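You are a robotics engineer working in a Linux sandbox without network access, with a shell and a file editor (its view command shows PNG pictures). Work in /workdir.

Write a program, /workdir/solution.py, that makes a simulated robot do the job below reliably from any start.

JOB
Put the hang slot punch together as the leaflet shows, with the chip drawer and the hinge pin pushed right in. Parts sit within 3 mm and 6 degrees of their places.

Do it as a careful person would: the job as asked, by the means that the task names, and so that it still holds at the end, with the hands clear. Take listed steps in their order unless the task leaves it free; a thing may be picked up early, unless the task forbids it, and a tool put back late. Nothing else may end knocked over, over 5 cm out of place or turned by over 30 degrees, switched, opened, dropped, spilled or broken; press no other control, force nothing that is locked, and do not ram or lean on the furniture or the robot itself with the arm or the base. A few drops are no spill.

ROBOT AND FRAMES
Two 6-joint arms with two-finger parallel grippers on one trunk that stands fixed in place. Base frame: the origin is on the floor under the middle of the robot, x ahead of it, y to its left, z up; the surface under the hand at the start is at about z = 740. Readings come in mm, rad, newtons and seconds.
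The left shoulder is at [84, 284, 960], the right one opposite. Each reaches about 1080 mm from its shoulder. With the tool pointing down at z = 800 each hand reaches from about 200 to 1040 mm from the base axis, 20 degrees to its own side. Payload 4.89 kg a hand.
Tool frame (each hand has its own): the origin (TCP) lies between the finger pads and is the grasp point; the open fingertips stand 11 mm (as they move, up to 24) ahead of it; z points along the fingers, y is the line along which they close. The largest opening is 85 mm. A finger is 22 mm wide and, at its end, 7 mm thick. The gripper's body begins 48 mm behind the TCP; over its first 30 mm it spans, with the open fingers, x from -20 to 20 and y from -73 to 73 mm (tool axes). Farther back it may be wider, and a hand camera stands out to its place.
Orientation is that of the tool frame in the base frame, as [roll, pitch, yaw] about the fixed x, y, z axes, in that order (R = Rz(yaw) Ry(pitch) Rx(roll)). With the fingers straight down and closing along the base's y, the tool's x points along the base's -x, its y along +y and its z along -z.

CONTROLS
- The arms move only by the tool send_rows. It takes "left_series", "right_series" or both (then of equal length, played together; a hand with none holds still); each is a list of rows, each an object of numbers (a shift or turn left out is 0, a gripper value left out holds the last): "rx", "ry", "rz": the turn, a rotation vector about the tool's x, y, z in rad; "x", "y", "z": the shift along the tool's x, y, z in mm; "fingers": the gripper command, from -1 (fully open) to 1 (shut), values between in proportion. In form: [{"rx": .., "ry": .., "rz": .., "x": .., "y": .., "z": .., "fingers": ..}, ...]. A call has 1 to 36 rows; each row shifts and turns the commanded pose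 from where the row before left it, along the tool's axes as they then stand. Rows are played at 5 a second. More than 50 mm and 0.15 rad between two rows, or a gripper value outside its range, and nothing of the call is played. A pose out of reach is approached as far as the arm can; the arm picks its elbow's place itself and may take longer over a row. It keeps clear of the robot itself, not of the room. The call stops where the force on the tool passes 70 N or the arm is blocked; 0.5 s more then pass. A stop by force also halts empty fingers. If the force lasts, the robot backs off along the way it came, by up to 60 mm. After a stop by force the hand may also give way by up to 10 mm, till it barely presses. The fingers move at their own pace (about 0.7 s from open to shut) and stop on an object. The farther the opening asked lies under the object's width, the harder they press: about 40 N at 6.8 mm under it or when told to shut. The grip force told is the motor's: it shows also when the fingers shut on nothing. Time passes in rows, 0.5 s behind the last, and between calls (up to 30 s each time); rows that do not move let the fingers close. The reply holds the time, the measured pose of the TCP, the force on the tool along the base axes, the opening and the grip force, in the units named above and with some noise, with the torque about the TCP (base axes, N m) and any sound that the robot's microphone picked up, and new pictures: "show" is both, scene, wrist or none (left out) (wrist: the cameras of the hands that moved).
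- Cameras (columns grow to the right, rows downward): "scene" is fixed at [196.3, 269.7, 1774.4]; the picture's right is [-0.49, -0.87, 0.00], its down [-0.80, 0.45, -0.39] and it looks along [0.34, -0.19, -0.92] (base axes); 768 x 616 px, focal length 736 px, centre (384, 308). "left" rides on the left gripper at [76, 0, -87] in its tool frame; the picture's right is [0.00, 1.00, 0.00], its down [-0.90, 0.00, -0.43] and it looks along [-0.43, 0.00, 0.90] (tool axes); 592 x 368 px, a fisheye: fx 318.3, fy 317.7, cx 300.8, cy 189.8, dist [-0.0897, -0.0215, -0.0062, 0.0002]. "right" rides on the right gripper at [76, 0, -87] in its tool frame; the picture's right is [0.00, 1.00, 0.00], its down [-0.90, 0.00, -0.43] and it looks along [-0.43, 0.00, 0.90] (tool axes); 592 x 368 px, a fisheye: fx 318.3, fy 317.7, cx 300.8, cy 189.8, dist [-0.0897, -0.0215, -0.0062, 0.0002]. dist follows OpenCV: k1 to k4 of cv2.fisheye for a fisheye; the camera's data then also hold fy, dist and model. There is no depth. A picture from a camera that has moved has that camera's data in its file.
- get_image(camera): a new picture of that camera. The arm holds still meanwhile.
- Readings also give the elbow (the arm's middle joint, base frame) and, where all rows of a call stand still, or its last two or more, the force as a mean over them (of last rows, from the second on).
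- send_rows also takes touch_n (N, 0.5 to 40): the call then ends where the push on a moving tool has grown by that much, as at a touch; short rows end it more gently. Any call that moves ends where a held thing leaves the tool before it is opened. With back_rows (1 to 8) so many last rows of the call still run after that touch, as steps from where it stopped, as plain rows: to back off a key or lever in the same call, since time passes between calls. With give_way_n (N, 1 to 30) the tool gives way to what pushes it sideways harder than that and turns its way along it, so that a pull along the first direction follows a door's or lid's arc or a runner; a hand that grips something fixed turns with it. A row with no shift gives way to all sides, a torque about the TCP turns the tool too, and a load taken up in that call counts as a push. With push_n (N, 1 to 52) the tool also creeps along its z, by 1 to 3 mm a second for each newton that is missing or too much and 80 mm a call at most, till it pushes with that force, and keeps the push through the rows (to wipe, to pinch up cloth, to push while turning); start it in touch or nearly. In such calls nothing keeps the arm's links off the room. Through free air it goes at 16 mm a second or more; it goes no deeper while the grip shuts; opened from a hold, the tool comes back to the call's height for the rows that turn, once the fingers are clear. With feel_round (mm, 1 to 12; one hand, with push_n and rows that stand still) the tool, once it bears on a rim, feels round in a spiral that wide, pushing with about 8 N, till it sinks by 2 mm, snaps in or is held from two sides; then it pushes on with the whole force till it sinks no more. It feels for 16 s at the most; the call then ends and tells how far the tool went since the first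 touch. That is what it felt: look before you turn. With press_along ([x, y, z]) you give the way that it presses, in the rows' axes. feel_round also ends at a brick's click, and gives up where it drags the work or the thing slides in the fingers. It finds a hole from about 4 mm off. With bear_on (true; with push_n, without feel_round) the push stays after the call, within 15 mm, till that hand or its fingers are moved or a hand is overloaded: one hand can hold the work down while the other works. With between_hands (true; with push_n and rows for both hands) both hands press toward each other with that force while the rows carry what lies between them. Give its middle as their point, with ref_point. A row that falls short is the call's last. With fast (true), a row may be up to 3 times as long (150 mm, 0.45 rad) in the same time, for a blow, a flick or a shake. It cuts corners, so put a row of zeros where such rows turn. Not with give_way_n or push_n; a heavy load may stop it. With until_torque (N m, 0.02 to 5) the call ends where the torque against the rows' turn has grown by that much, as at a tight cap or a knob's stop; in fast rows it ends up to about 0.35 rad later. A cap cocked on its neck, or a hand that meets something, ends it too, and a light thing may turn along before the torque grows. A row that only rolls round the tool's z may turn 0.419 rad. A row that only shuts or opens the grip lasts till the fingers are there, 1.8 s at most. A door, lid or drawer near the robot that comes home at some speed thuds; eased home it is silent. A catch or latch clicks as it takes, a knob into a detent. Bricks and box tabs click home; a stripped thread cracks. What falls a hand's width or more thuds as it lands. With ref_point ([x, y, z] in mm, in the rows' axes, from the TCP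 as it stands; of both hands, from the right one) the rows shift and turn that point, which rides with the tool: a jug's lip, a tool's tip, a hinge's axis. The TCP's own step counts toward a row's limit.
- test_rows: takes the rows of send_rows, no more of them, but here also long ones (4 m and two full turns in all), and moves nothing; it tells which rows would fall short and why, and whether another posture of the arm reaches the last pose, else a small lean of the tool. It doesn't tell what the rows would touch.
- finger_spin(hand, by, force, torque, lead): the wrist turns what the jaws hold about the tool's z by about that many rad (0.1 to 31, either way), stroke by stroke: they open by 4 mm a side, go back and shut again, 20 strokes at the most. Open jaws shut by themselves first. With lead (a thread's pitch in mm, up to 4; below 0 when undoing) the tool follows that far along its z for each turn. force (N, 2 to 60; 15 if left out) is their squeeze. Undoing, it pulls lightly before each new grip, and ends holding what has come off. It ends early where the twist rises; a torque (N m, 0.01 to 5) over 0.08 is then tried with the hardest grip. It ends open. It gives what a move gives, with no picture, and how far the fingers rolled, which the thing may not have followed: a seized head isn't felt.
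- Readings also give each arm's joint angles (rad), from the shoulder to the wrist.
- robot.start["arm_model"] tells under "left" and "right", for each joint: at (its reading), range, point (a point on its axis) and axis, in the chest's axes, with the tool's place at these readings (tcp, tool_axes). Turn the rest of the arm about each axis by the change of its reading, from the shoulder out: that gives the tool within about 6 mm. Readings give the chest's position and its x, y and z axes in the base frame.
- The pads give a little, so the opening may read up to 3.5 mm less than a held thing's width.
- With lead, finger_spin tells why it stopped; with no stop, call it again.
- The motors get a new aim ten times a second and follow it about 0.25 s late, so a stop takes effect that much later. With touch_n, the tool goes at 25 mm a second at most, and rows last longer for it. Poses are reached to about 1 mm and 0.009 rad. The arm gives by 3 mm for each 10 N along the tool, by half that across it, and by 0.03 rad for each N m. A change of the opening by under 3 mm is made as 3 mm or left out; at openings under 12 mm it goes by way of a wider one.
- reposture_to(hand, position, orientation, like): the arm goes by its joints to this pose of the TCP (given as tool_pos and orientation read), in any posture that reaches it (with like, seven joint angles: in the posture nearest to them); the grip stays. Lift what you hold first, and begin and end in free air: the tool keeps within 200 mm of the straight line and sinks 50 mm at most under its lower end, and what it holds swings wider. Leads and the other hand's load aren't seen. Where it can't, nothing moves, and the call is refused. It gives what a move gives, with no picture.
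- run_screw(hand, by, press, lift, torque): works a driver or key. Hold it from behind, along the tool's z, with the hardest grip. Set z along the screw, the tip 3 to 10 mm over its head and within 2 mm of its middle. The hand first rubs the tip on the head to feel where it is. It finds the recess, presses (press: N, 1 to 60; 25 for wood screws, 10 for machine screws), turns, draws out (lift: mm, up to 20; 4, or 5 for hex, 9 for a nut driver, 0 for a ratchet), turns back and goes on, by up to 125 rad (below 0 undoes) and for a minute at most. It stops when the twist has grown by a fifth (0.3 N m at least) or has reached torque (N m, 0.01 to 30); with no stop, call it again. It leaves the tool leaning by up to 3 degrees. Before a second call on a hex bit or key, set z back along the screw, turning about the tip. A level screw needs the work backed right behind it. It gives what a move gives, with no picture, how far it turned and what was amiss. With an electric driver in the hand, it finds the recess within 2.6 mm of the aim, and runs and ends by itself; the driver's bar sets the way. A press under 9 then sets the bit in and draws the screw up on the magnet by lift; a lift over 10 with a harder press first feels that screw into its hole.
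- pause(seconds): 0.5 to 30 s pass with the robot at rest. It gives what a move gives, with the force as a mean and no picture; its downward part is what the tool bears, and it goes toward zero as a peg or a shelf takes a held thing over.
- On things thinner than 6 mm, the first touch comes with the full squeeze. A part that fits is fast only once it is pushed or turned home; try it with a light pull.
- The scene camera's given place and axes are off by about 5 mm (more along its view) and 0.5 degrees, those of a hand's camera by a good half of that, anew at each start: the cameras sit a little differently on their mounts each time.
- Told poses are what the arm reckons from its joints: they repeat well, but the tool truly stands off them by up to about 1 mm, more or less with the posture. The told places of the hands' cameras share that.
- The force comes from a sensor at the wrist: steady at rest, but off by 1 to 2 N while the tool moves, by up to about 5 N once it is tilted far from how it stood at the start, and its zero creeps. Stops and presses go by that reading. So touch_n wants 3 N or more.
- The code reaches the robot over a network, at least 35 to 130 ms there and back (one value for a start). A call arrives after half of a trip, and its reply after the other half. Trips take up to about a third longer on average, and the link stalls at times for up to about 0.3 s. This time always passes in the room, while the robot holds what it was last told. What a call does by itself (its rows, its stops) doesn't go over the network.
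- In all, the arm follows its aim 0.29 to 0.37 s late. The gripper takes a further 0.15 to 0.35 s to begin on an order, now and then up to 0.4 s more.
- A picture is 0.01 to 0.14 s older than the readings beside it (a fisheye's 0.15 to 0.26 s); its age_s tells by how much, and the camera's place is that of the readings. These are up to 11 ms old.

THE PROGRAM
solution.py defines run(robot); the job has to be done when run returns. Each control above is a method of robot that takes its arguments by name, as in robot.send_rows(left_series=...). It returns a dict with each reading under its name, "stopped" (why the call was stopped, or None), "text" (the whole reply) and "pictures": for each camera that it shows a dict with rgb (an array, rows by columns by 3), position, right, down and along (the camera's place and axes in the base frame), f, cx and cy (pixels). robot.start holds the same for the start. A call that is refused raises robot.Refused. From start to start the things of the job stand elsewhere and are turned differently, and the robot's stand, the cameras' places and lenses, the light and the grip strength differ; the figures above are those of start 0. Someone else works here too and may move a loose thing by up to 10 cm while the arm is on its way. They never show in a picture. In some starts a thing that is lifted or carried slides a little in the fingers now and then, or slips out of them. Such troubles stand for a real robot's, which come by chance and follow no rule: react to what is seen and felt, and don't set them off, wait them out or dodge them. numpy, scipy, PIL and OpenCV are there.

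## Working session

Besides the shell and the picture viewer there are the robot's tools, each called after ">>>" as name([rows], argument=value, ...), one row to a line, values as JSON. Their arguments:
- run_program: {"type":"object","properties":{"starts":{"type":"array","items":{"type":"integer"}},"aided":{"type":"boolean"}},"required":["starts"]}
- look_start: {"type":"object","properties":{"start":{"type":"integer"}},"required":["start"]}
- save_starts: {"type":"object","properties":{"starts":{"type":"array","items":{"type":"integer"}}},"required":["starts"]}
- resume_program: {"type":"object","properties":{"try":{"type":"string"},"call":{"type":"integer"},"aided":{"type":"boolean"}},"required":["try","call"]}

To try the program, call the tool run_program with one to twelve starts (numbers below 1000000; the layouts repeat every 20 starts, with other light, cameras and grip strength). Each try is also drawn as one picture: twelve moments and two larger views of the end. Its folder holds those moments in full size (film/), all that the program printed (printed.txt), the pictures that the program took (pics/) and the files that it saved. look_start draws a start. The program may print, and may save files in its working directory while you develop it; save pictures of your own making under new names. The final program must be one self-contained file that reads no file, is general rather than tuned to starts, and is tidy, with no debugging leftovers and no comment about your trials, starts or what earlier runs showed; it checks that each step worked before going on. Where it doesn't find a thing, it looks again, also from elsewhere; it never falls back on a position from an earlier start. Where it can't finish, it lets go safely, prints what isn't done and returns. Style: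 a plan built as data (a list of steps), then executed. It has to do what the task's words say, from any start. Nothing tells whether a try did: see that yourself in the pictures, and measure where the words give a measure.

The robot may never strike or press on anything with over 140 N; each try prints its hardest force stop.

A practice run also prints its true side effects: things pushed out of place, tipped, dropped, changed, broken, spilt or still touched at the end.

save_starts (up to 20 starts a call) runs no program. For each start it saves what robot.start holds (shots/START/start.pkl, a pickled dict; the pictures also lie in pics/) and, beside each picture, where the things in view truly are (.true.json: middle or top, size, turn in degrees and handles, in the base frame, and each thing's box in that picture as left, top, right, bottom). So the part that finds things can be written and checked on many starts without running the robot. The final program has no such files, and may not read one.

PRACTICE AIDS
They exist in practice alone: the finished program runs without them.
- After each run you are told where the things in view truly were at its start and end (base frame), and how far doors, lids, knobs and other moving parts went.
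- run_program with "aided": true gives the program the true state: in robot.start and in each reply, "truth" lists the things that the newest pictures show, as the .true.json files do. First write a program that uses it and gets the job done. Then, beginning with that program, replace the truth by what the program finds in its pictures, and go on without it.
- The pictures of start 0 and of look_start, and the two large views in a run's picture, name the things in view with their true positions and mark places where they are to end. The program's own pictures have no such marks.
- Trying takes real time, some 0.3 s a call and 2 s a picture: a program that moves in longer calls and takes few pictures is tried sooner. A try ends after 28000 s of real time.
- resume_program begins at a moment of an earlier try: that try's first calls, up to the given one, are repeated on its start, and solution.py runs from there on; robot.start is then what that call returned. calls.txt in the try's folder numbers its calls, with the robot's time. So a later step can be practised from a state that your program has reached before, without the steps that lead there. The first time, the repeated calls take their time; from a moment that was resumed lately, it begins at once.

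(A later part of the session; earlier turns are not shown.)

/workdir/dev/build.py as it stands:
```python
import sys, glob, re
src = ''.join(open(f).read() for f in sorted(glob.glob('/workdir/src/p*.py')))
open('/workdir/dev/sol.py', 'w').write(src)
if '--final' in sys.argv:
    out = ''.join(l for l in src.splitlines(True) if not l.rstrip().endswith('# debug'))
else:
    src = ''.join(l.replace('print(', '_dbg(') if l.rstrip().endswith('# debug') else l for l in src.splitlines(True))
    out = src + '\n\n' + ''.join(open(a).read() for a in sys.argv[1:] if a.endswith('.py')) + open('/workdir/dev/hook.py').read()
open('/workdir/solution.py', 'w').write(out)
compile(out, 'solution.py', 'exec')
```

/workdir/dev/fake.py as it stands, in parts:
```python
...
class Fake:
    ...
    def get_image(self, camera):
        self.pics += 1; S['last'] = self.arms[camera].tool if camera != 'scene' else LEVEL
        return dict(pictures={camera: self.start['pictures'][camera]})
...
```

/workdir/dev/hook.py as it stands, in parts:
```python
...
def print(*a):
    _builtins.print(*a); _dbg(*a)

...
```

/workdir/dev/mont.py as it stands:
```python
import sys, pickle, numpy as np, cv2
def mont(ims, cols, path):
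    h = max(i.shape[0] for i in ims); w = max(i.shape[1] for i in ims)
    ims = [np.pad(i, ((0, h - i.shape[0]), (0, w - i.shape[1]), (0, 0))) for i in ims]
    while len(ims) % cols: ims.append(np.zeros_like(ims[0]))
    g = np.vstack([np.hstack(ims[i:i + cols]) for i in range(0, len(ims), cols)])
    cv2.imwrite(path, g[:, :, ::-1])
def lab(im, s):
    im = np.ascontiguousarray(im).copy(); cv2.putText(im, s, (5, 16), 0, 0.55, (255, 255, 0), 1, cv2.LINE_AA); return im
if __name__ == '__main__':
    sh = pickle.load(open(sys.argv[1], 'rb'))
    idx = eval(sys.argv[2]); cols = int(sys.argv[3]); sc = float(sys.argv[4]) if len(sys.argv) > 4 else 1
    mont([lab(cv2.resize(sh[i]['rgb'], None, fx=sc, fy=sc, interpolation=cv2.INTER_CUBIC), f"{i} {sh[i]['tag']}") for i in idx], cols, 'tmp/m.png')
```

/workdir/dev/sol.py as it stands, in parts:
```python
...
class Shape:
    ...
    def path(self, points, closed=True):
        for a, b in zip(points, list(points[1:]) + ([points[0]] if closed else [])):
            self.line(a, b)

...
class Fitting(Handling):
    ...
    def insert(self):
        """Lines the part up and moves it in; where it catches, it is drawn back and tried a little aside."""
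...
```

View /workdir/tmp/m.png

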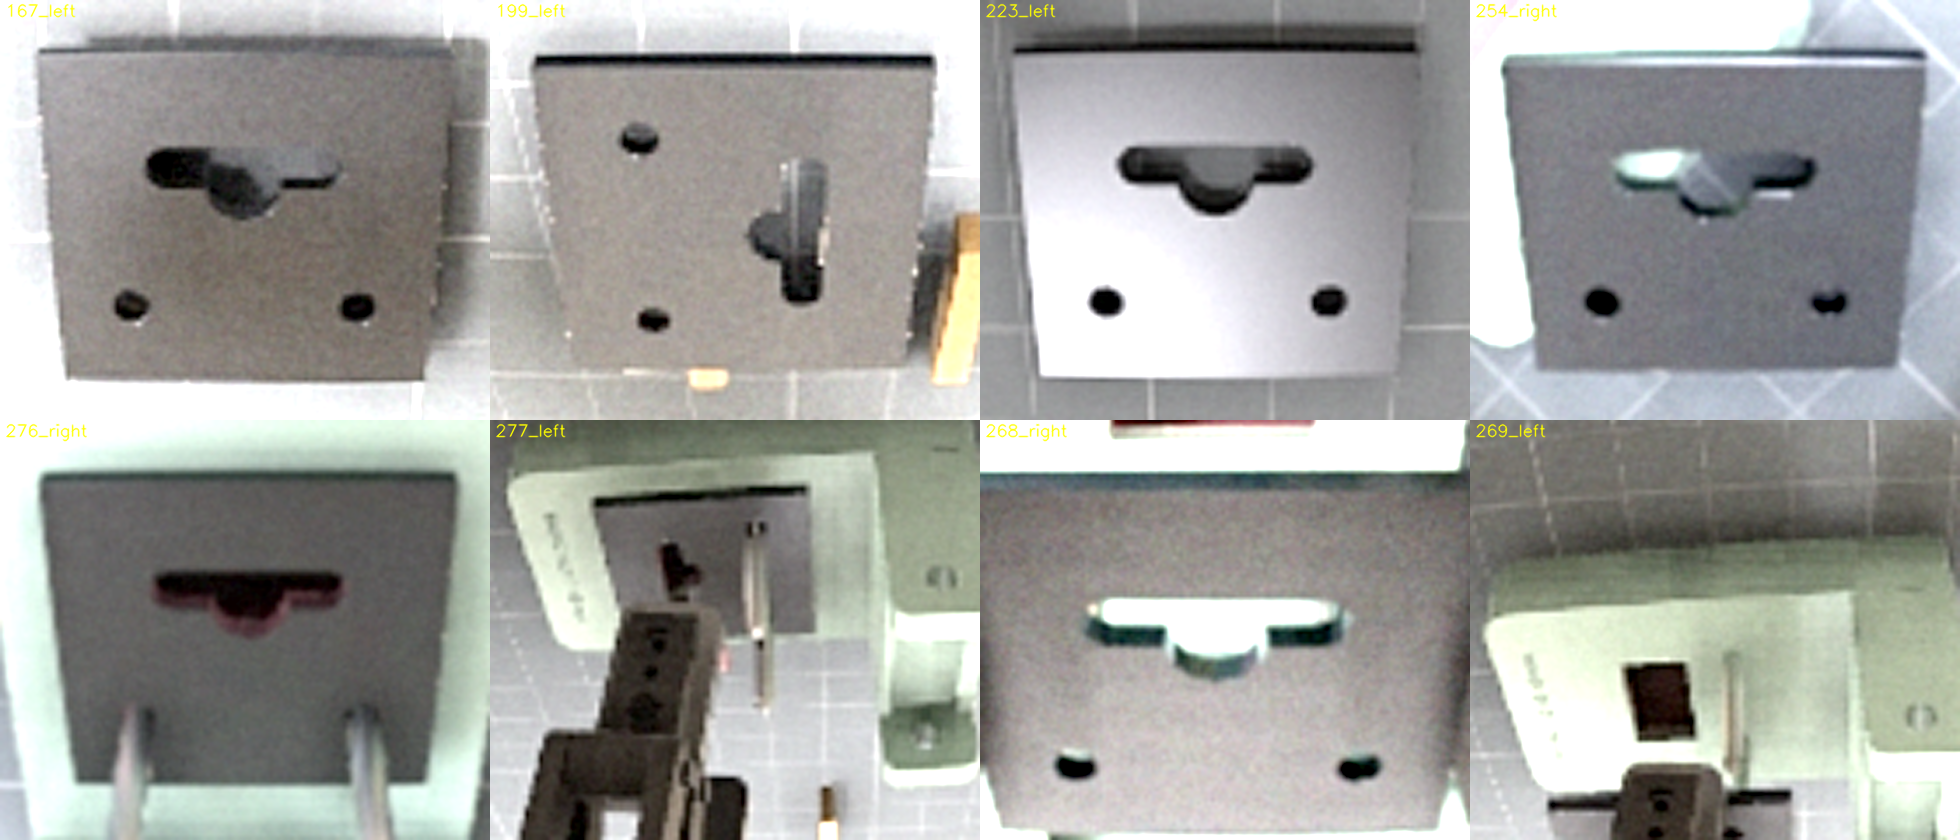

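```bash
cd /workdir; ls runs/028_start231/pics | grep png | tr '\n' ' ' | cut -c1-900; echo; sed -n 80,175p runs/028_start231/calls.txt | cut -c1-150 | tr '\n' ';' | cut -c1-3000
```

```text
000_left.png 000_right.png 000_scene.png 003_scene.png 006_left.png 010_left.png 013_left.png 017_left.png 021_left.png 026_right.png 029_right.png 033_right.png 037_right.png 040_right.png 044_right.png 047_right.png 050_right.png 055_left.png 059_left.png 062_left.png 065_left.png 070_right.png 074_right.png 078_right.png 081_right.png 085_right.png 090_left.png 093_left.png 097_left.png 100_left.png 104_left.png 108_left.png 113_right.png 116_right.png 120_right.png 123_right.png 126_right.png 130_right.png 133_right.png 136_right.png 140_right.png 152_right.png 153_left.png 178_right.png 179_left.png 185_left.png 188_left.png 191_left.png 194_left.png 198_left.png 201_left.png 204_left.png 208_left.png 211_left.png 214_left.png 219_right.png 222_right.png 225_right.png 229_right.png 232_right.png 235_right.png 238_right.png 242_right.png 245_right.png 256_right.png 257_left.png 285_r

80 143.5 s test_rows;81 148.2 s send_rows;82 148.3 s get_image;83 148.4 s test_rows;84 153.1 s send_rows;85 153.2 s get_image;86 157.1 s test_rows;87 162.0 s send_rows;88 162.2 s get_image;89 162.3 s test_rows;90 167.4 s send_rows;91 167.5 s get_image;92 174.3 s send_rows;93 174.4 s test_rows;94 179.7 s send_rows;95 179.8 s get_image;96 179.9 s test_rows;97 184.4 s send_rows;98 184.4 s get_image;99 186.4 s test_rows;100 190.9 s send_rows;101 190.9 s get_image;102 191.0 s test_rows;103 195.6 s send_rows;104 195.6 s get_image;105 196.4 s test_rows;106 199.3 s send_rows;107 199.3 s get_image;108 199.4 s test_rows;109 203.9 s send_rows;110 204.0 s get_image;111 205.7 s test_rows;112 208.6 s send_rows;113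 208.7 s get_image;114 208.8 s test_rows;115 213.3 s send_rows;116 213.3 s get_image;117 217.2 s test_rows;118 221.1 s send_rows;119 221.1 s get_image;120 223.7 s send_rows;121 225.3 s send_rows;122 226.4 s send_rows;123 227.5 s send_rows;124 229.6 s send_rows;125 234.7 s send_rows;126 240.0 s send_rows;127 240.1 s test_rows;128 244.6 s send_rows;129 244.7 s get_image;130 244.7 s get_image;131 246.2 s send_rows;132 247.3 s send_rows;133 248.4 s send_rows;134 252.1 s send_rows;135 254.0 s send_rows;136 255.4 s send_rows;137 257.9 s send_rows;138 259.9 s send_rows;139 261.2 s send_rows;140 262.9 s send_rows;141 264.2 s send_rows;142 271.3 s send_rows;143 273.0 s send_rows;144 277.1 s send_rows;145 281.0 s send_rows;146 282.7 s send_rows;147 284.1 s send_rows;148 284.2 s test_rows;149 287.9 s send_rows;150 288.1 s test_rows;151 290.7 s send_rows;152 290.8 s get_image;153 290.9 s get_image;154 296.0 s send_rows;155 299.5 s send_rows;156 299.6 s test_rows;157 304.3 s send_rows;158 304.3 s get_image;159 304.4 s test_rows;160 308.9 s send_rows;161 309.0 s get_image;162 310.5 s test_rows;163 315.0 s send_rows;164 315.1 s get_image;165 315.2 s test_rows;166 319.7 s send_rows;167 319.7 s get_image;168 321.3 s test_rows;169 325.0 s send_rows;170 325.1 s get_image;171 325.2 s test_rows;172 329.9 s send_rows;173 329.9 s get_image;174 331.5 s test_rows;175 336.2 s send_rows;
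```

View /workdir/runs/028_start231/film.png

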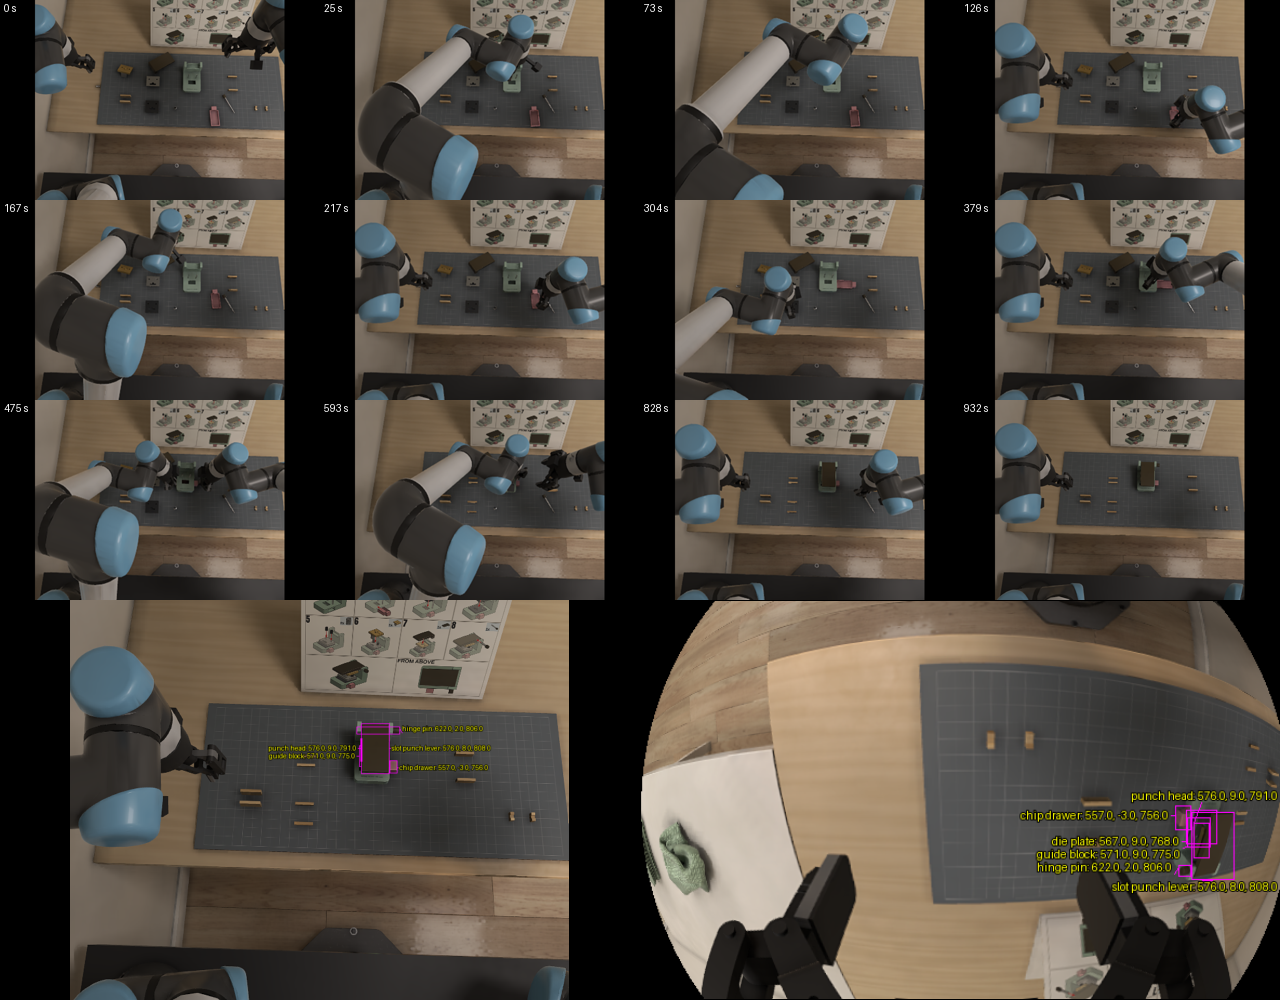

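```bash
cd /workdir; cat > tmp/pm.py <<'EOF'
import sys, cv2, numpy as np; sys.path.insert(0, '/workdir/dev')
from mont import mont, lab
ims = []
for n in sys.argv[2:]:
    im = cv2.imread(f'/workdir/runs/{sys.argv[1]}/pics/{n}.png')[:, :, ::-1]
    im = im[20:368, 110:490]
    im = (255 * (cv2.resize(im, None, fx=1.6, fy=1.6, interpolation=cv2.INTER_CUBIC) / 255.) ** 0.65).astype(np.uint8)
    ims.append(lab(np.ascontiguousarray(im), n))
mont(ims, 3, '/workdir/tmp/m.png')
EOF
python3 tmp/pm.py 028_start231 133_right 136_right 140_right 152_right 153_left 178_right 179_left 256_right 257_left
```

```text
(no output)
```

View /workdir/tmp/m.png

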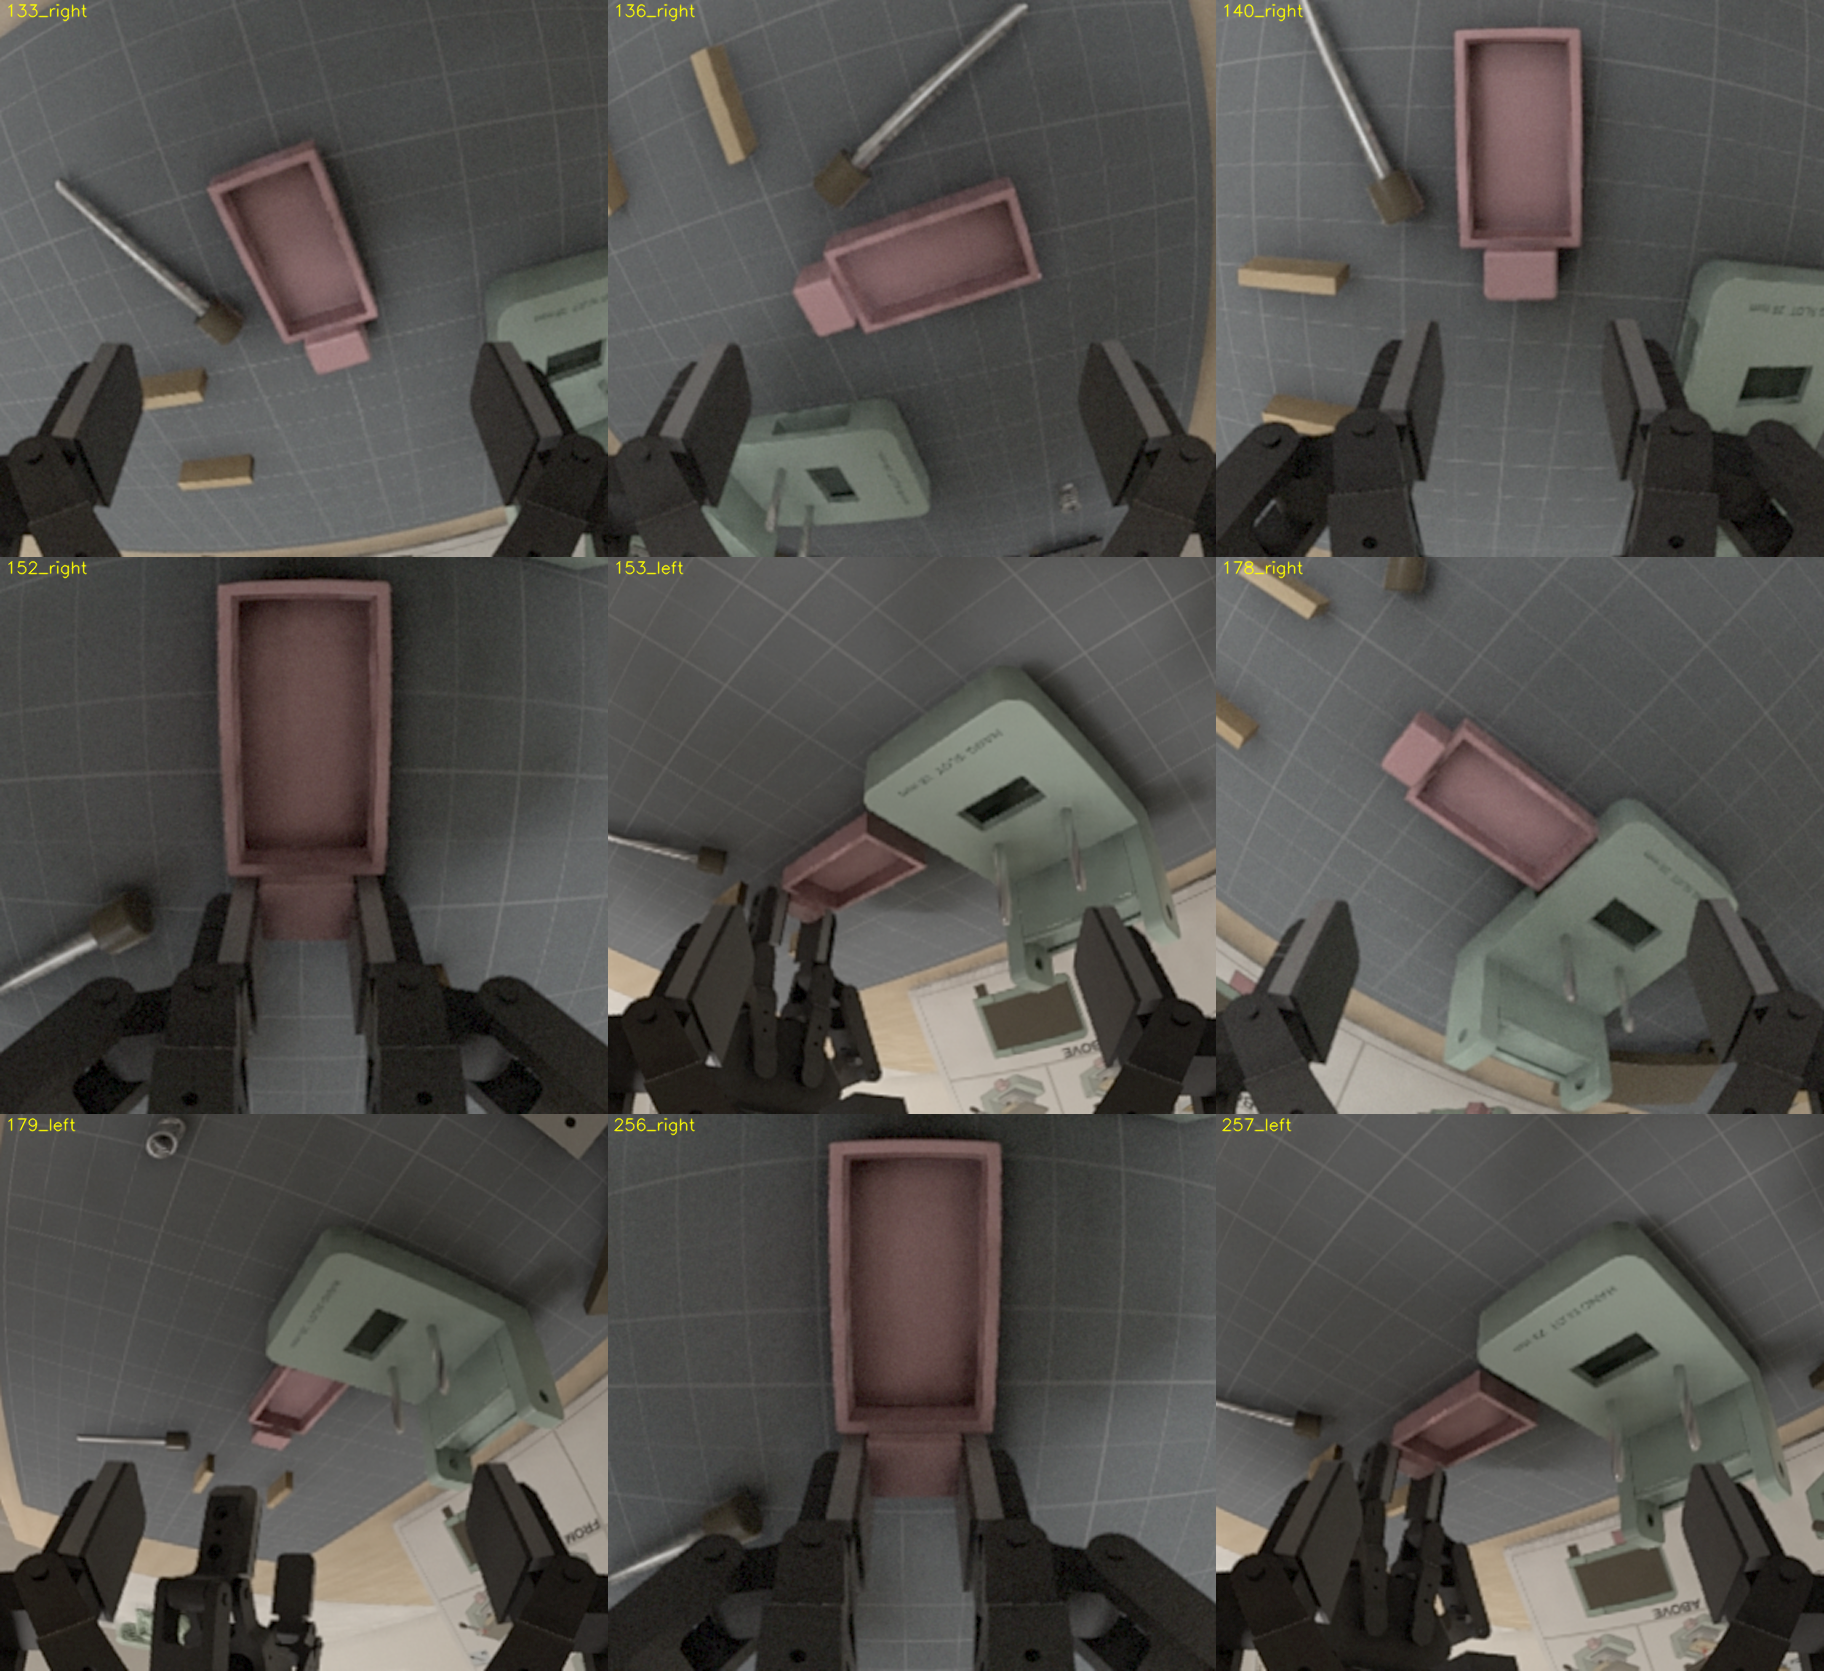

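```bash
cd /workdir; cp solution.py dev/final_028.py; python3 dev/build.py
```

```text
(no output)
```

>>> run_program(starts=[231,236,237,238,239,240,241,242,243,251,271,291], aided=true)

```text
start 231: the program ran to its end; ended at 654 s after 354 calls; force stops 0; side effects: none; picture: runs/029_start231/film.png
truly, at the start (base frame, mm): chip drawer middle [411.0, -112.0, 754.0], turned 4.0 degrees; die plate middle [444.0, 154.0, 756.0], turned -90.0 degrees; guide block middle [558.0, 154.0, 757.0], turned -90.0 degrees; return spring middle [441.0, 55.0, 754.0], turned 132.0 degrees; return spring middle [532.0, 397.0, 745.0], turned 0.0 degrees; punch head middle [604.0, 280.0, 754.0], turned -104.0 degrees; slot punch lever middle [652.0, 119.0, 753.0], turned 36.0 degrees; hinge pin middle [468.0, -176.0, 751.0], turned 30.0 degrees; slot punch body middle [574.0, -16.0, 781.0], turned -90.0 degrees; grey work mat middle [532.0, -16.0, 755.0], turned -90.0 degrees; punch leaflet middle [832.0, -39.0, 873.0], turned -91.0 degrees
truly, at the end (base frame, mm): chip drawer middle [556.0, -20.0, 756.0], turned -91.0 degrees; die plate middle [566.0, -7.0, 768.0], turned -91.0 degrees; guide block middle [570.0, -7.0, 775.0], turned -91.0 degrees; return spring middle [579.0, 10.0, 788.0], turned 112.0 degrees; punch head middle [575.0, -7.0, 791.0], turned -91.0 degrees; slot punch lever middle [575.0, -8.0, 808.0], turned -91.0 degrees; hinge pin middle [621.0, -15.0, 806.0], turned -91.0 degrees
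The punch is put together.
cpu 59 pictures 81

start 236: the program ran to its end; ended at 682 s after 368 calls; force stops 0; side effects: none; picture: runs/029_start236/film.png
truly, at the start (base frame, mm): chip drawer middle [493.0, -232.0, 754.0], turned -88.0 degrees; die plate middle [444.0, 154.0, 756.0], turned -90.0 degrees; guide block middle [558.0, 154.0, 757.0], turned -90.0 degrees; return spring middle [418.0, 210.0, 754.0], turned -1.0 degrees; return spring middle [660.0, 251.0, 754.0], turned 7.0 degrees; punch head middle [500.0, 401.0, 751.0], turned -142.0 degrees; slot punch lever middle [527.0, -128.0, 753.0], turned -112.0 degrees; hinge pin middle [452.0, -392.0, 751.0], turned -21.0 degrees; slot punch body middle [574.0, -16.0, 781.0], turned -90.0 degrees; grey work mat middle [532.0, -16.0, 755.0], turned -90.0 degrees
truly, at the end (base frame, mm): chip drawer middle [556.0, -21.0, 756.0], turned -90.0 degrees; die plate middle [566.0, -9.0, 768.0], turned -91.0 degrees; guide block middle [570.0, -9.0, 775.0], turned -91.0 degrees; return spring middle [578.0, 8.0, 788.0], turned 46.0 degrees; punch head middle [575.0, -9.0, 791.0], turned -90.0 degrees; slot punch lever middle [575.0, -9.0, 808.0], turned -91.0 degrees; hinge pin middle [621.0, -16.0, 806.0], turned -91.0 degrees
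The punch is put together.
cpu 55 pictures 82

start 237: the program ran to its end; ended at 884 s after 464 calls; force stops 0; side effects: none; picture: runs/029_start237/film.png
truly, at the start (base frame, mm): chip drawer middle [383.0, -155.0, 754.0], turned 75.0 degrees; die plate middle [444.0, 304.0, 756.0], turned -90.0 degrees; guide block middle [558.0, 304.0, 757.0], turned -90.0 degrees; return spring middle [464.0, 193.0, 754.0], turned -117.0 degrees; return spring middle [384.0, 296.0, 754.0], turned 180.0 degrees; punch head middle [650.0, 441.0, 754.0], turned -65.0 degrees; slot punch lever middle [481.0, -273.0, 752.0], turned 85.0 degrees; hinge pin middle [522.0, -194.0, 751.0], turned -168.0 degrees; slot punch body middle [574.0, 134.0, 781.0], turned -90.0 degrees; grey work mat middle [532.0, 134.0, 755.0], turned -90.0 degrees; punch leaflet middle [870.0, 142.0, 873.0], turned -89.0 degrees
truly, at the end (base frame, mm): chip drawer middle [556.0, 126.0, 756.0], turned -90.0 degrees; die plate middle [567.0, 138.0, 768.0], turned -89.0 degrees; guide block middle [571.0, 138.0, 775.0], turned -89.0 degrees; punch head middle [576.0, 138.0, 791.0], turned -90.0 degrees; slot punch lever middle [575.0, 138.0, 808.0], turned -89.0 degrees; hinge pin middle [621.0, 131.0, 806.0], turned -90.0 degrees
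chip drawer: the right arm was stopped: stopped in row 15 (right hand): the held thing left the tool; the commanded pose is now the measured one
hinge pin: the right arm was stopped: stopped in row 11 (right hand): the force on the tool changed by as much as was asked; the commanded pose now lies on the row's line, as far along as the tool got
The punch is put together.
cpu 91 pictures 104

start 238: the program ran to its end; ended at 634 s after 348 calls; force stops 0; side effects: none; picture: runs/029_start238/film.png
truly, at the start (base frame, mm): chip drawer middle [396.0, -199.0, 754.0], turned -17.0 degrees; die plate middle [444.0, 154.0, 756.0], turned -90.0 degrees; guide block middle [558.0, 154.0, 757.0], turned -90.0 degrees; return spring middle [499.0, 125.0, 754.0], turned 115.0 degrees; return spring middle [603.0, 136.0, 754.0], turned 22.0 degrees; punch head middle [624.0, 331.0, 754.0], turned -31.0 degrees; slot punch lever middle [512.0, -401.0, 753.0], turned 63.0 degrees; hinge pin middle [488.0, -291.0, 751.0], turned 17.0 degrees; slot punch body middle [574.0, -16.0, 781.0], turned -90.0 degrees; punch leaflet middle [845.0, -48.0, 873.0], turned -91.0 degrees; grey work mat middle [532.0, -16.0, 755.0], turned -90.0 degrees
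truly, at the end (base frame, mm): chip drawer middle [555.0, -25.0, 756.0], turned -90.0 degrees; die plate middle [565.0, -13.0, 768.0], turned -90.0 degrees; guide block middle [570.0, -13.0, 775.0], turned -90.0 degrees; punch head middle [574.0, -13.0, 791.0], turned -90.0 degrees; slot punch lever middle [574.0, -13.0, 808.0], turned -90.0 degrees; hinge pin middle [620.0, -21.0, 806.0], turned -90.0 degrees
The punch is put together.
cpu 57 pictures 81

start 239: the program ran to its end; ended at 771 s after 398 calls; force stops 0; side effects: none; picture: runs/029_start239/film.png
truly, at the start (base frame, mm): chip drawer middle [526.0, -185.0, 754.0], turned 108.0 degrees; die plate middle [344.0, 254.0, 756.0], turned -90.0 degrees; guide block middle [458.0, 254.0, 757.0], turned -90.0 degrees; return spring middle [510.0, 391.0, 754.0], turned 132.0 degrees; return spring middle [526.0, 431.0, 754.0], turned -136.0 degrees; punch head middle [327.0, 62.0, 754.0], turned -102.0 degrees; slot punch lever middle [320.0, -58.0, 753.0], turned 54.0 degrees; hinge pin middle [304.0, -309.0, 751.0], turned 3.0 degrees; punch leaflet middle [761.0, 64.0, 873.0], turned -91.0 degrees; slot punch body middle [474.0, 84.0, 781.0], turned -90.0 degrees; grey work mat middle [432.0, 84.0, 755.0], turned -90.0 degrees
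truly, at the end (base frame, mm): chip drawer middle [455.0, 77.0, 756.0], turned -91.0 degrees; die plate middle [466.0, 89.0, 768.0], turned -91.0 degrees; guide block middle [470.0, 89.0, 775.0], turned -91.0 degrees; return spring middle [479.0, 105.0, 788.0], turned 110.0 degrees; punch head middle [475.0, 89.0, 791.0], turned -91.0 degrees; slot punch lever middle [474.0, 89.0, 808.0], turned -91.0 degrees; hinge pin middle [520.0, 80.0, 806.0], turned -91.0 degrees; slot punch body middle [476.0, 89.0, 781.0], turned -91.0 degrees
guide block: the left arm was stopped: stopped in row 5 (left hand): the held thing left the tool; the commanded pose is now the measured one
slot punch lever: the right arm was stopped: stopped in row 6 (right hand): the held thing left the tool; the commanded pose is now the measured one
The punch is put together.
cpu 79 pictures 89

start 240: the program ran to its end; ended at 713 s after 383 calls; force stops 0; side effects: none; picture: runs/029_start240/film.png
truly, at the start (base frame, mm): chip drawer middle [408.0, -100.0, 754.0], turned 89.0 degrees; die plate middle [444.0, 254.0, 756.0], turned -90.0 degrees; guide block middle [558.0, 254.0, 757.0], turned -90.0 degrees; return spring middle [511.0, 394.0, 754.0], turned 81.0 degrees; return spring middle [643.0, 236.0, 754.0], turned -48.0 degrees; punch head middle [551.0, 519.0, 748.0], turned 13.0 degrees; slot punch lever middle [652.0, -14.0, 753.0], turned 109.0 degrees; hinge pin middle [408.0, -216.0, 751.0], turned -80.0 degrees; slot punch body middle [574.0, 84.0, 781.0], turned -90.0 degrees; grey work mat middle [532.0, 84.0, 755.0], turned -90.0 degrees; punch leaflet middle [857.0, 70.0, 873.0], turned -92.0 degrees
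truly, at the end (base frame, mm): chip drawer middle [557.0, 77.0, 756.0], turned -89.0 degrees; die plate middle [567.0, 89.0, 768.0], turned -89.0 degrees; guide block middle [571.0, 89.0, 775.0], turned -89.0 degrees; return spring middle [580.0, 106.0, 788.0], turned 78.0 degrees; punch head middle [576.0, 89.0, 791.0], turned -89.0 degrees; slot punch lever middle [576.0, 89.0, 808.0], turned -89.0 degrees; hinge pin middle [622.0, 83.0, 806.0], turned -89.0 degrees
guide block: the left arm was stopped: stopped in row 4 (left hand): the held thing left the tool; the commanded pose is now the measured one
The punch is put together.
cpu 76 pictures 86

start 241: the program ran to its end; ended at 756 s after 391 calls; force stops 0; side effects: none; picture: runs/029_start241/film.png
truly, at the start (base frame, mm): chip drawer middle [319.0, -259.0, 754.0], turned 151.0 degrees; die plate middle [394.0, 154.0, 756.0], turned -90.0 degrees; guide block middle [508.0, 154.0, 757.0], turned -90.0 degrees; return spring middle [348.0, 336.0, 754.0], turned 14.0 degrees; return spring middle [550.0, 311.0, 754.0], turned -172.0 degrees; punch head middle [574.0, 194.0, 754.0], turned -175.0 degrees; slot punch lever middle [374.0, 4.0, 753.0], turned 118.0 degrees; hinge pin middle [513.0, -337.0, 751.0], turned -106.0 degrees; slot punch body middle [524.0, -16.0, 781.0], turned -90.0 degrees; grey work mat middle [482.0, -16.0, 755.0], turned -90.0 degrees; punch leaflet middle [820.0, 39.0, 873.0], turned -84.0 degrees
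truly, at the end (base frame, mm): chip drawer middle [504.0, -25.0, 756.0], turned -90.0 degrees; die plate middle [514.0, -12.0, 768.0], turned -90.0 degrees; guide block middle [519.0, -12.0, 775.0], turned -90.0 degrees; return spring middle [527.0, 6.0, 788.0], turned 20.0 degrees; punch head middle [523.0, -12.0, 791.0], turned -90.0 degrees; slot punch lever middle [523.0, -13.0, 808.0], turned -90.0 degrees; hinge pin middle [569.0, -19.0, 806.0], turned -90.0 degrees
The punch is put together.
cpu 67 pictures 90

start 242: the program ran to its end; ended at 897 s after 483 calls; force stops 0; side effects: none; picture: runs/029_start242/film.png
truly, at the start (base frame, mm): chip drawer middle [491.0, -131.0, 754.0], turned -8.0 degrees; die plate middle [344.0, 154.0, 756.0], turned -90.0 degrees; guide block middle [458.0, 154.0, 757.0], turned -90.0 degrees; return spring middle [284.0, 255.0, 754.0], turned -158.0 degrees; return spring middle [441.0, 84.0, 754.0], turned 32.0 degrees; punch head middle [393.0, 352.0, 754.0], turned -40.0 degrees; slot punch lever middle [325.0, 5.0, 753.0], turned 68.0 degrees; hinge pin middle [328.0, -135.0, 751.0], turned -53.0 degrees; punch leaflet middle [758.0, -101.0, 873.0], turned -79.0 degrees; slot punch body middle [474.0, -16.0, 781.0], turned -90.0 degrees; grey work mat middle [432.0, -16.0, 755.0], turned -90.0 degrees
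truly, at the end (base frame, mm): chip drawer middle [456.0, -21.0, 756.0], turned -89.0 degrees; die plate middle [466.0, -8.0, 768.0], turned -89.0 degrees; guide block middle [471.0, -8.0, 775.0], turned -89.0 degrees; return spring middle [480.0, 8.0, 788.0], turned -158.0 degrees; return spring middle [480.0, -26.0, 788.0], turned 31.0 degrees; punch head middle [476.0, -8.0, 791.0], turned -89.0 degrees; slot punch lever middle [475.0, -8.0, 808.0], turned -89.0 degrees; hinge pin middle [522.0, -14.0, 806.0], turned -89.0 degrees; slot punch body middle [477.0, -8.0, 781.0], turned -89.0 degrees
die plate: the left arm was stopped: stopped in row 8 (left hand): the held thing left the tool; the commanded pose is now the measured one
die plate: the left arm was stopped: stopped in row 7 (left hand): the held thing left the tool; the commanded pose is now the measured one
die plate: the left arm was stopped: stopped in row 12 (left hand): the held thing left the tool; the commanded pose is now the measured one
The punch is put together.
cpu 120 pictures 105

start 243: the program ran to its end; ended at 673 s after 356 calls; force stops 0; side effects: none; picture: runs/029_start243/film.png
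truly, at the start (base frame, mm): chip drawer middle [482.0, -210.0, 754.0], turned -21.0 degrees; die plate middle [444.0, 154.0, 756.0], turned -90.0 degrees; guide block middle [558.0, 154.0, 757.0], turned -90.0 degrees; return spring middle [482.0, 369.0, 754.0], turned -132.0 degrees; return spring middle [369.0, 50.0, 754.0], turned -98.0 degrees; punch head middle [619.0, 79.0, 754.0], turned -19.0 degrees; slot punch lever middle [650.0, -131.0, 753.0], turned -39.0 degrees; hinge pin middle [549.0, -321.0, 751.0], turned -9.0 degrees; punch leaflet middle [847.0, 45.0, 873.0], turned -87.0 degrees; slot punch body middle [574.0, -16.0, 781.0], turned -90.0 degrees; grey work mat middle [532.0, -16.0, 755.0], turned -90.0 degrees
truly, at the end (base frame, mm): chip drawer middle [556.0, -23.0, 756.0], turned -90.0 degrees; die plate middle [567.0, -11.0, 768.0], turned -90.0 degrees; guide block middle [571.0, -11.0, 775.0], turned -90.0 degrees; return spring middle [580.0, 6.0, 788.0], turned -130.0 degrees; punch head middle [576.0, -11.0, 791.0], turned -90.0 degrees; slot punch lever middle [576.0, -10.0, 808.0], turned -90.0 degrees; hinge pin middle [622.0, -18.0, 806.0], turned -90.0 degrees
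The punch is put together.
cpu 67 pictures 85

start 251: the program ran to its end; ended at 672 s after 369 calls; force stops 0; side effects: none; picture: runs/029_start251/film.png
truly, at the start (base frame, mm): chip drawer middle [411.0, -112.0, 754.0], turned 4.0 degrees; die plate middle [444.0, 154.0, 756.0], turned -90.0 degrees; guide block middle [558.0, 154.0, 757.0], turned -90.0 degrees; return spring middle [441.0, 55.0, 754.0], turned 132.0 degrees; return spring middle [532.0, 397.0, 745.0], turned 0.0 degrees; punch head middle [604.0, 280.0, 754.0], turned -104.0 degrees; slot punch lever middle [652.0, 119.0, 753.0], turned 36.0 degrees; hinge pin middle [468.0, -176.0, 751.0], turned 30.0 degrees; slot punch body middle [574.0, -16.0, 781.0], turned -90.0 degrees; punch leaflet middle [832.0, -39.0, 873.0], turned -91.0 degrees; grey work mat middle [532.0, -16.0, 755.0], turned -90.0 degrees
truly, at the end (base frame, mm): chip drawer middle [558.0, -20.0, 756.0], turned -88.0 degrees; die plate middle [568.0, -7.0, 768.0], turned -88.0 degrees; guide block middle [572.0, -7.0, 775.0], turned -88.0 degrees; return spring middle [580.0, 10.0, 788.0], turned 115.0 degrees; punch head middle [577.0, -7.0, 791.0], turned -88.0 degrees; slot punch lever middle [577.0, -7.0, 808.0], turned -88.0 degrees; hinge pin middle [623.0, -12.0, 806.0], turned -88.0 degrees
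The punch is put together.
cpu 60 pictures 85

start 271: the program ran to its end; ended at 688 s after 370 calls; force stops 0; side effects: none; picture: runs/029_start271/film.png
truly, at the start (base frame, mm): chip drawer middle [411.0, -112.0, 754.0], turned 4.0 degrees; die plate middle [444.0, 154.0, 756.0], turned -90.0 degrees; guide block middle [558.0, 154.0, 757.0], turned -90.0 degrees; return spring middle [441.0, 55.0, 754.0], turned 132.0 degrees; return spring middle [532.0, 397.0, 745.0], turned 0.0 degrees; punch head middle [604.0, 280.0, 754.0], turned -104.0 degrees; slot punch lever middle [652.0, 119.0, 753.0], turned 36.0 degrees; hinge pin middle [468.0, -176.0, 751.0], turned 30.0 degrees; slot punch body middle [574.0, -16.0, 781.0], turned -90.0 degrees; punch leaflet middle [832.0, -39.0, 873.0], turned -91.0 degrees; grey work mat middle [532.0, -16.0, 755.0], turned -90.0 degrees
truly, at the end (base frame, mm): chip drawer middle [555.0, -25.0, 756.0], turned -91.0 degrees; die plate middle [566.0, -13.0, 768.0], turned -91.0 degrees; guide block middle [570.0, -13.0, 775.0], turned -91.0 degrees; return spring middle [578.0, 4.0, 788.0], turned 112.0 degrees; punch head middle [575.0, -13.0, 791.0], turned -91.0 degrees; slot punch lever middle [575.0, -14.0, 808.0], turned -91.0 degrees; hinge pin middle [620.0, -21.0, 806.0], turned -91.0 degrees
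return spring: the return spring has moved
The punch is put together.
cpu 59 pictures 86

start 291: the program ran to its end; ended at 741 s after 392 calls; force stops 0; side effects: none; picture: runs/029_start291/film.png
truly, at the start (base frame, mm): chip drawer middle [411.0, -112.0, 754.0], turned 4.0 degrees; die plate middle [444.0, 154.0, 756.0], turned -90.0 degrees; guide block middle [558.0, 154.0, 757.0], turned -90.0 degrees; return spring middle [441.0, 55.0, 754.0], turned 132.0 degrees; return spring middle [532.0, 397.0, 745.0], turned 0.0 degrees; punch head middle [604.0, 280.0, 754.0], turned -104.0 degrees; slot punch lever middle [652.0, 119.0, 753.0], turned 36.0 degrees; hinge pin middle [468.0, -176.0, 751.0], turned 30.0 degrees; slot punch body middle [574.0, -16.0, 781.0], turned -90.0 degrees; grey work mat middle [532.0, -16.0, 755.0], turned -90.0 degrees; punch leaflet middle [832.0, -39.0, 873.0], turned -91.0 degrees
truly, at the end (base frame, mm): chip drawer middle [556.0, -22.0, 756.0], turned -91.0 degrees; die plate middle [567.0, -10.0, 768.0], turned -91.0 degrees; guide block middle [571.0, -10.0, 775.0], turned -91.0 degrees; return spring middle [579.0, 8.0, 788.0], turned 112.0 degrees; punch head middle [576.0, -10.0, 791.0], turned -91.0 degrees; slot punch lever middle [576.0, -10.0, 808.0], turned -91.0 degrees; hinge pin middle [622.0, -18.0, 806.0], turned -91.0 degrees
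return spring: the fingers missed the return spring
The punch is put together.
cpu 69 pictures 90
```

```bash
cd /workdir; cat > solution.py <<'EOF'
def run(robot):
    s = robot.start
    print(s['stopped'])
    for k in ('left_tool_pos', 'left_wrist_force', 'right_tool_pos', 'right_wrist_force', 'right_grip_width'):
        print(k, s[k])
    r = robot.get_image(camera='right')
    for t in r.get('truth') or []:
        if 'drawer' in t['name'] or 'body' in t['name']:
            print(t)
EOF
python3 - <<'EOF'
import glob, re
for name in ('chip drawer', 'hinge pin'):
    rows = []
    for f in sorted(glob.glob('/workdir/runs/0[12]*/debug.txt')):
        if int(f.split('/')[3][:3]) < 19: continue
        cur, gaps = None, []
        for l in open(f):
            if '] == ' in l: cur = l.split('== ')[1].strip()
            if cur == name and ']   off ' in l and gaps: rows.append((f.split('/')[3], gaps)); gaps = []
            if cur == name and ']   gap ' in l:
                m = re.search(r'gap (\S+) force \[\s*(\S+)\s+(\S+)', l); gaps.append((float(m[1]), float(m[3]), l.split()[-1]))
            if cur != name and gaps: rows.append((f.split('/')[3], gaps)); gaps = []
        if gaps: rows.append((f.split('/')[3], gaps))
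    print(name, len(rows), 'normal', sum(len(g) == 3 and g[-1][2] == 'free' and g[-1][0] < 16 for _, g in rows))
    for r, g in rows:
        if not (len(g) == 3 and g[-1][2] == 'free' and g[-1][0] < 16): print('  ', r, g)
EOF
```

```text
chip drawer 93 normal 75
   019_start144 [(70.3, -0.6, 'free'), (62.9, 0.1, 'free'), (31.1, -0.6, 'free')]
   020_start163 [(70.7, -0.2, 'free'), (62.9, -0.3, 'free'), (31.7, -1.3, 'free')]
   020_start171 [(70.8, -1.6, 'free'), (66.3, -1.1, 'STOP')]
   021_start172 [(71.4, -0.1, 'free'), (64.7, -7.5, 'free'), (61.0, -1.1, 'STOP')]
   021_start173 [(71.3, 0.4, 'free'), (63.0, -0.6, 'free'), (45.4, 0.6, 'free')]
   021_start174 [(71.3, -0.4, 'free'), (63.4, -0.2, 'free'), (29.8, -1.1, 'free')]
   021_start178 [(71.4, 0.3, 'free'), (65.0, -5.7, 'free'), (59.8, 0.4, 'STOP')]
   021_start183 [(70.6, -0.8, 'free'), (63.2, -0.7, 'free'), (31.7, -0.9, 'free')]
   022_start188 [(71.6, -0.9, 'free'), (66.4, -1.7, 'STOP')]
   022_start190 [(71.0, -0.9, 'free'), (66.1, -8.4, 'free')]
   025_start194 [(70.8, 0.0, 'free'), (63.0, -0.7, 'free'), (34.6, -0.3, 'free')]
   025_start203 [(70.7, -0.3, 'free'), (63.6, -0.2, 'free'), (30.7, -0.3, 'free')]
   025_start206 [(70.7, 0.1, 'free'), (63.1, 0.1, 'free'), (24.8, -0.6, 'free')]
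   026_start214 [(71.2, -0.5, 'free'), (63.5, -0.8, 'free'), (41.4, -0.5, 'free')]
   027_start215 [(71.6, -0.3, 'free'), (63.2, -0.3, 'free'), (51.3, -0.6, 'free')]
   027_start223 [(71.1, -1.0, 'free'), (64.0, -3.8, 'free'), (29.3, -1.5, 'free')]
   029_start242 [(71.5, -0.4, 'free'), (66.0, -9.4, 'free')]
   029_start243 [(70.9, -1.3, 'free'), (63.6, -0.7, 'free'), (30.5, -0.8, 'free')]
hinge pin 86 normal 81
   021_start180 [(78.5, -0.2, 'free'), (74.3, -8.4, 'free'), (39.9, 0.0, 'STOP')]
   022_start191 [(79.3, -0.2, 'free'), (73.4, -8.4, 'free')]
   027_start217 [(78.8, 0.2, 'free'), (71.1, -0.3, 'free'), (28.8, -1.0, 'free')]
   027_start221 [(80.1, 0.8, 'free'), (73.9, -8.6, 'free')]
   029_start251 [(79.7, -2.1, 'free'), (75.1, -1.9, 'STOP')]
```

>>> resume_program(try="028_start231", call=137, aided=true)

```text
start 231: the program ran to its end; ended at 258 s after 1 calls; force stops 0; side effects: slot base is still touched; slot drawer is still touched; picture: runs/030_start231/film.png
truly, at the start (base frame, mm): chip drawer middle [411.0, -112.0, 754.0], turned 4.0 degrees; die plate middle [444.0, 154.0, 756.0], turned -90.0 degrees; guide block middle [558.0, 154.0, 757.0], turned -90.0 degrees; return spring middle [441.0, 55.0, 754.0], turned 132.0 degrees; return spring middle [532.0, 397.0, 745.0], turned 0.0 degrees; punch head middle [604.0, 280.0, 754.0], turned -104.0 degrees; slot punch lever middle [652.0, 119.0, 753.0], turned 36.0 degrees; hinge pin middle [468.0, -176.0, 751.0], turned 30.0 degrees; slot punch body middle [574.0, -16.0, 781.0], turned -90.0 degrees; grey work mat middle [532.0, -16.0, 755.0], turned -90.0 degrees; punch leaflet middle [832.0, -39.0, 873.0], turned -91.0 degrees
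truly, at the end (base frame, mm): chip drawer middle [552.0, -91.0, 760.0], turned -90.0 degrees; die plate middle [444.0, 154.0, 756.0], turned -90.0 degrees; guide block middle [558.0, 154.0, 757.0], turned -90.0 degrees; return spring middle [441.0, 55.0, 754.0], turned 132.0 degrees; return spring middle [532.0, 397.0, 745.0], turned 0.0 degrees; punch head middle [604.0, 280.0, 754.0], turned -104.0 degrees; slot punch lever middle [652.0, 119.0, 753.0], turned 36.0 degrees; hinge pin middle [468.0, -176.0, 751.0], turned 30.0 degrees; slot punch body middle [574.0, -12.0, 781.0], turned -92.0 degrees; grey work mat middle [532.0, -16.0, 755.0], turned -90.0 degrees; punch leaflet middle [832.0, -39.0, 873.0], turned -91.0 degrees
None
left_tool_pos [553.3, 45.8, 779.4]
left_wrist_force [-0.5, 2.3, -0.1]
right_tool_pos [552.0, -133.0, 776.6]
right_wrist_force [-0.8, -5.1, 0.7]
right_grip_width 22.1
{'name': 'chip drawer', 'centre': [552.0, -91.0, 760.0], 'size': [83.0, 37.0, 17.0], 'yaw': -90.0, 'tilt': 1, 'foot_top_z': [750.0, 769.0]}
{'name': 'slot punch body', 'centre': [574.0, -12.0, 781.0], 'size': [76.0, 118.0, 70.0], 'yaw': -92.0, 'tilt': 0, 'foot_top_z': [746.0, 816.0]}
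```

>>> resume_program(try="028_start231", call=138, aided=true)

```text
start 231: the program ran to its end; ended at 260 s after 1 calls; force stops 0; side effects: slot base is still touched; slot drawer is still touched; picture: runs/031_start231/film.png
truly, at the start (base frame, mm): chip drawer middle [411.0, -112.0, 754.0], turned 4.0 degrees; die plate middle [444.0, 154.0, 756.0], turned -90.0 degrees; guide block middle [558.0, 154.0, 757.0], turned -90.0 degrees; return spring middle [441.0, 55.0, 754.0], turned 132.0 degrees; return spring middle [532.0, 397.0, 745.0], turned 0.0 degrees; punch head middle [604.0, 280.0, 754.0], turned -104.0 degrees; slot punch lever middle [652.0, 119.0, 753.0], turned 36.0 degrees; hinge pin middle [468.0, -176.0, 751.0], turned 30.0 degrees; slot punch body middle [574.0, -16.0, 781.0], turned -90.0 degrees; grey work mat middle [532.0, -16.0, 755.0], turned -90.0 degrees; punch leaflet middle [832.0, -39.0, 873.0], turned -91.0 degrees
truly, at the end (base frame, mm): chip drawer middle [553.0, -86.0, 760.0], turned -91.0 degrees; die plate middle [444.0, 154.0, 756.0], turned -90.0 degrees; guide block middle [558.0, 154.0, 757.0], turned -90.0 degrees; return spring middle [441.0, 55.0, 754.0], turned 132.0 degrees; punch head middle [604.0, 280.0, 754.0], turned -104.0 degrees; slot punch lever middle [652.0, 119.0, 753.0], turned 36.0 degrees; hinge pin middle [468.0, -176.0, 751.0], turned 30.0 degrees; slot punch body middle [575.0, -6.0, 781.0], turned -90.0 degrees; grey work mat middle [532.0, -16.0, 755.0], turned -90.0 degrees; punch leaflet middle [832.0, -39.0, 873.0], turned -91.0 degrees
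stopped in row 7 (right hand): the force on the tool changed by as much as was asked; the commanded pose now lies on the row's line, as far along as the tool got
left_tool_pos [553.5, 50.4, 779.8]
left_wrist_force [-1.4, 0.8, 1.7]
right_tool_pos [552.3, -126.4, 776.0]
right_wrist_force [0.0, -0.3, 0.4]
right_grip_width 22.1
{'name': 'chip drawer', 'centre': [553.0, -86.0, 760.0], 'size': [83.0, 37.0, 17.0], 'yaw': -91.0, 'tilt': 2, 'foot_top_z': [750.0, 770.0]}
{'name': 'slot punch body', 'centre': [575.0, -6.0, 781.0], 'size': [76.0, 118.0, 70.0], 'yaw': -90.0, 'tilt': 0, 'foot_top_z': [746.0, 816.0]}
```

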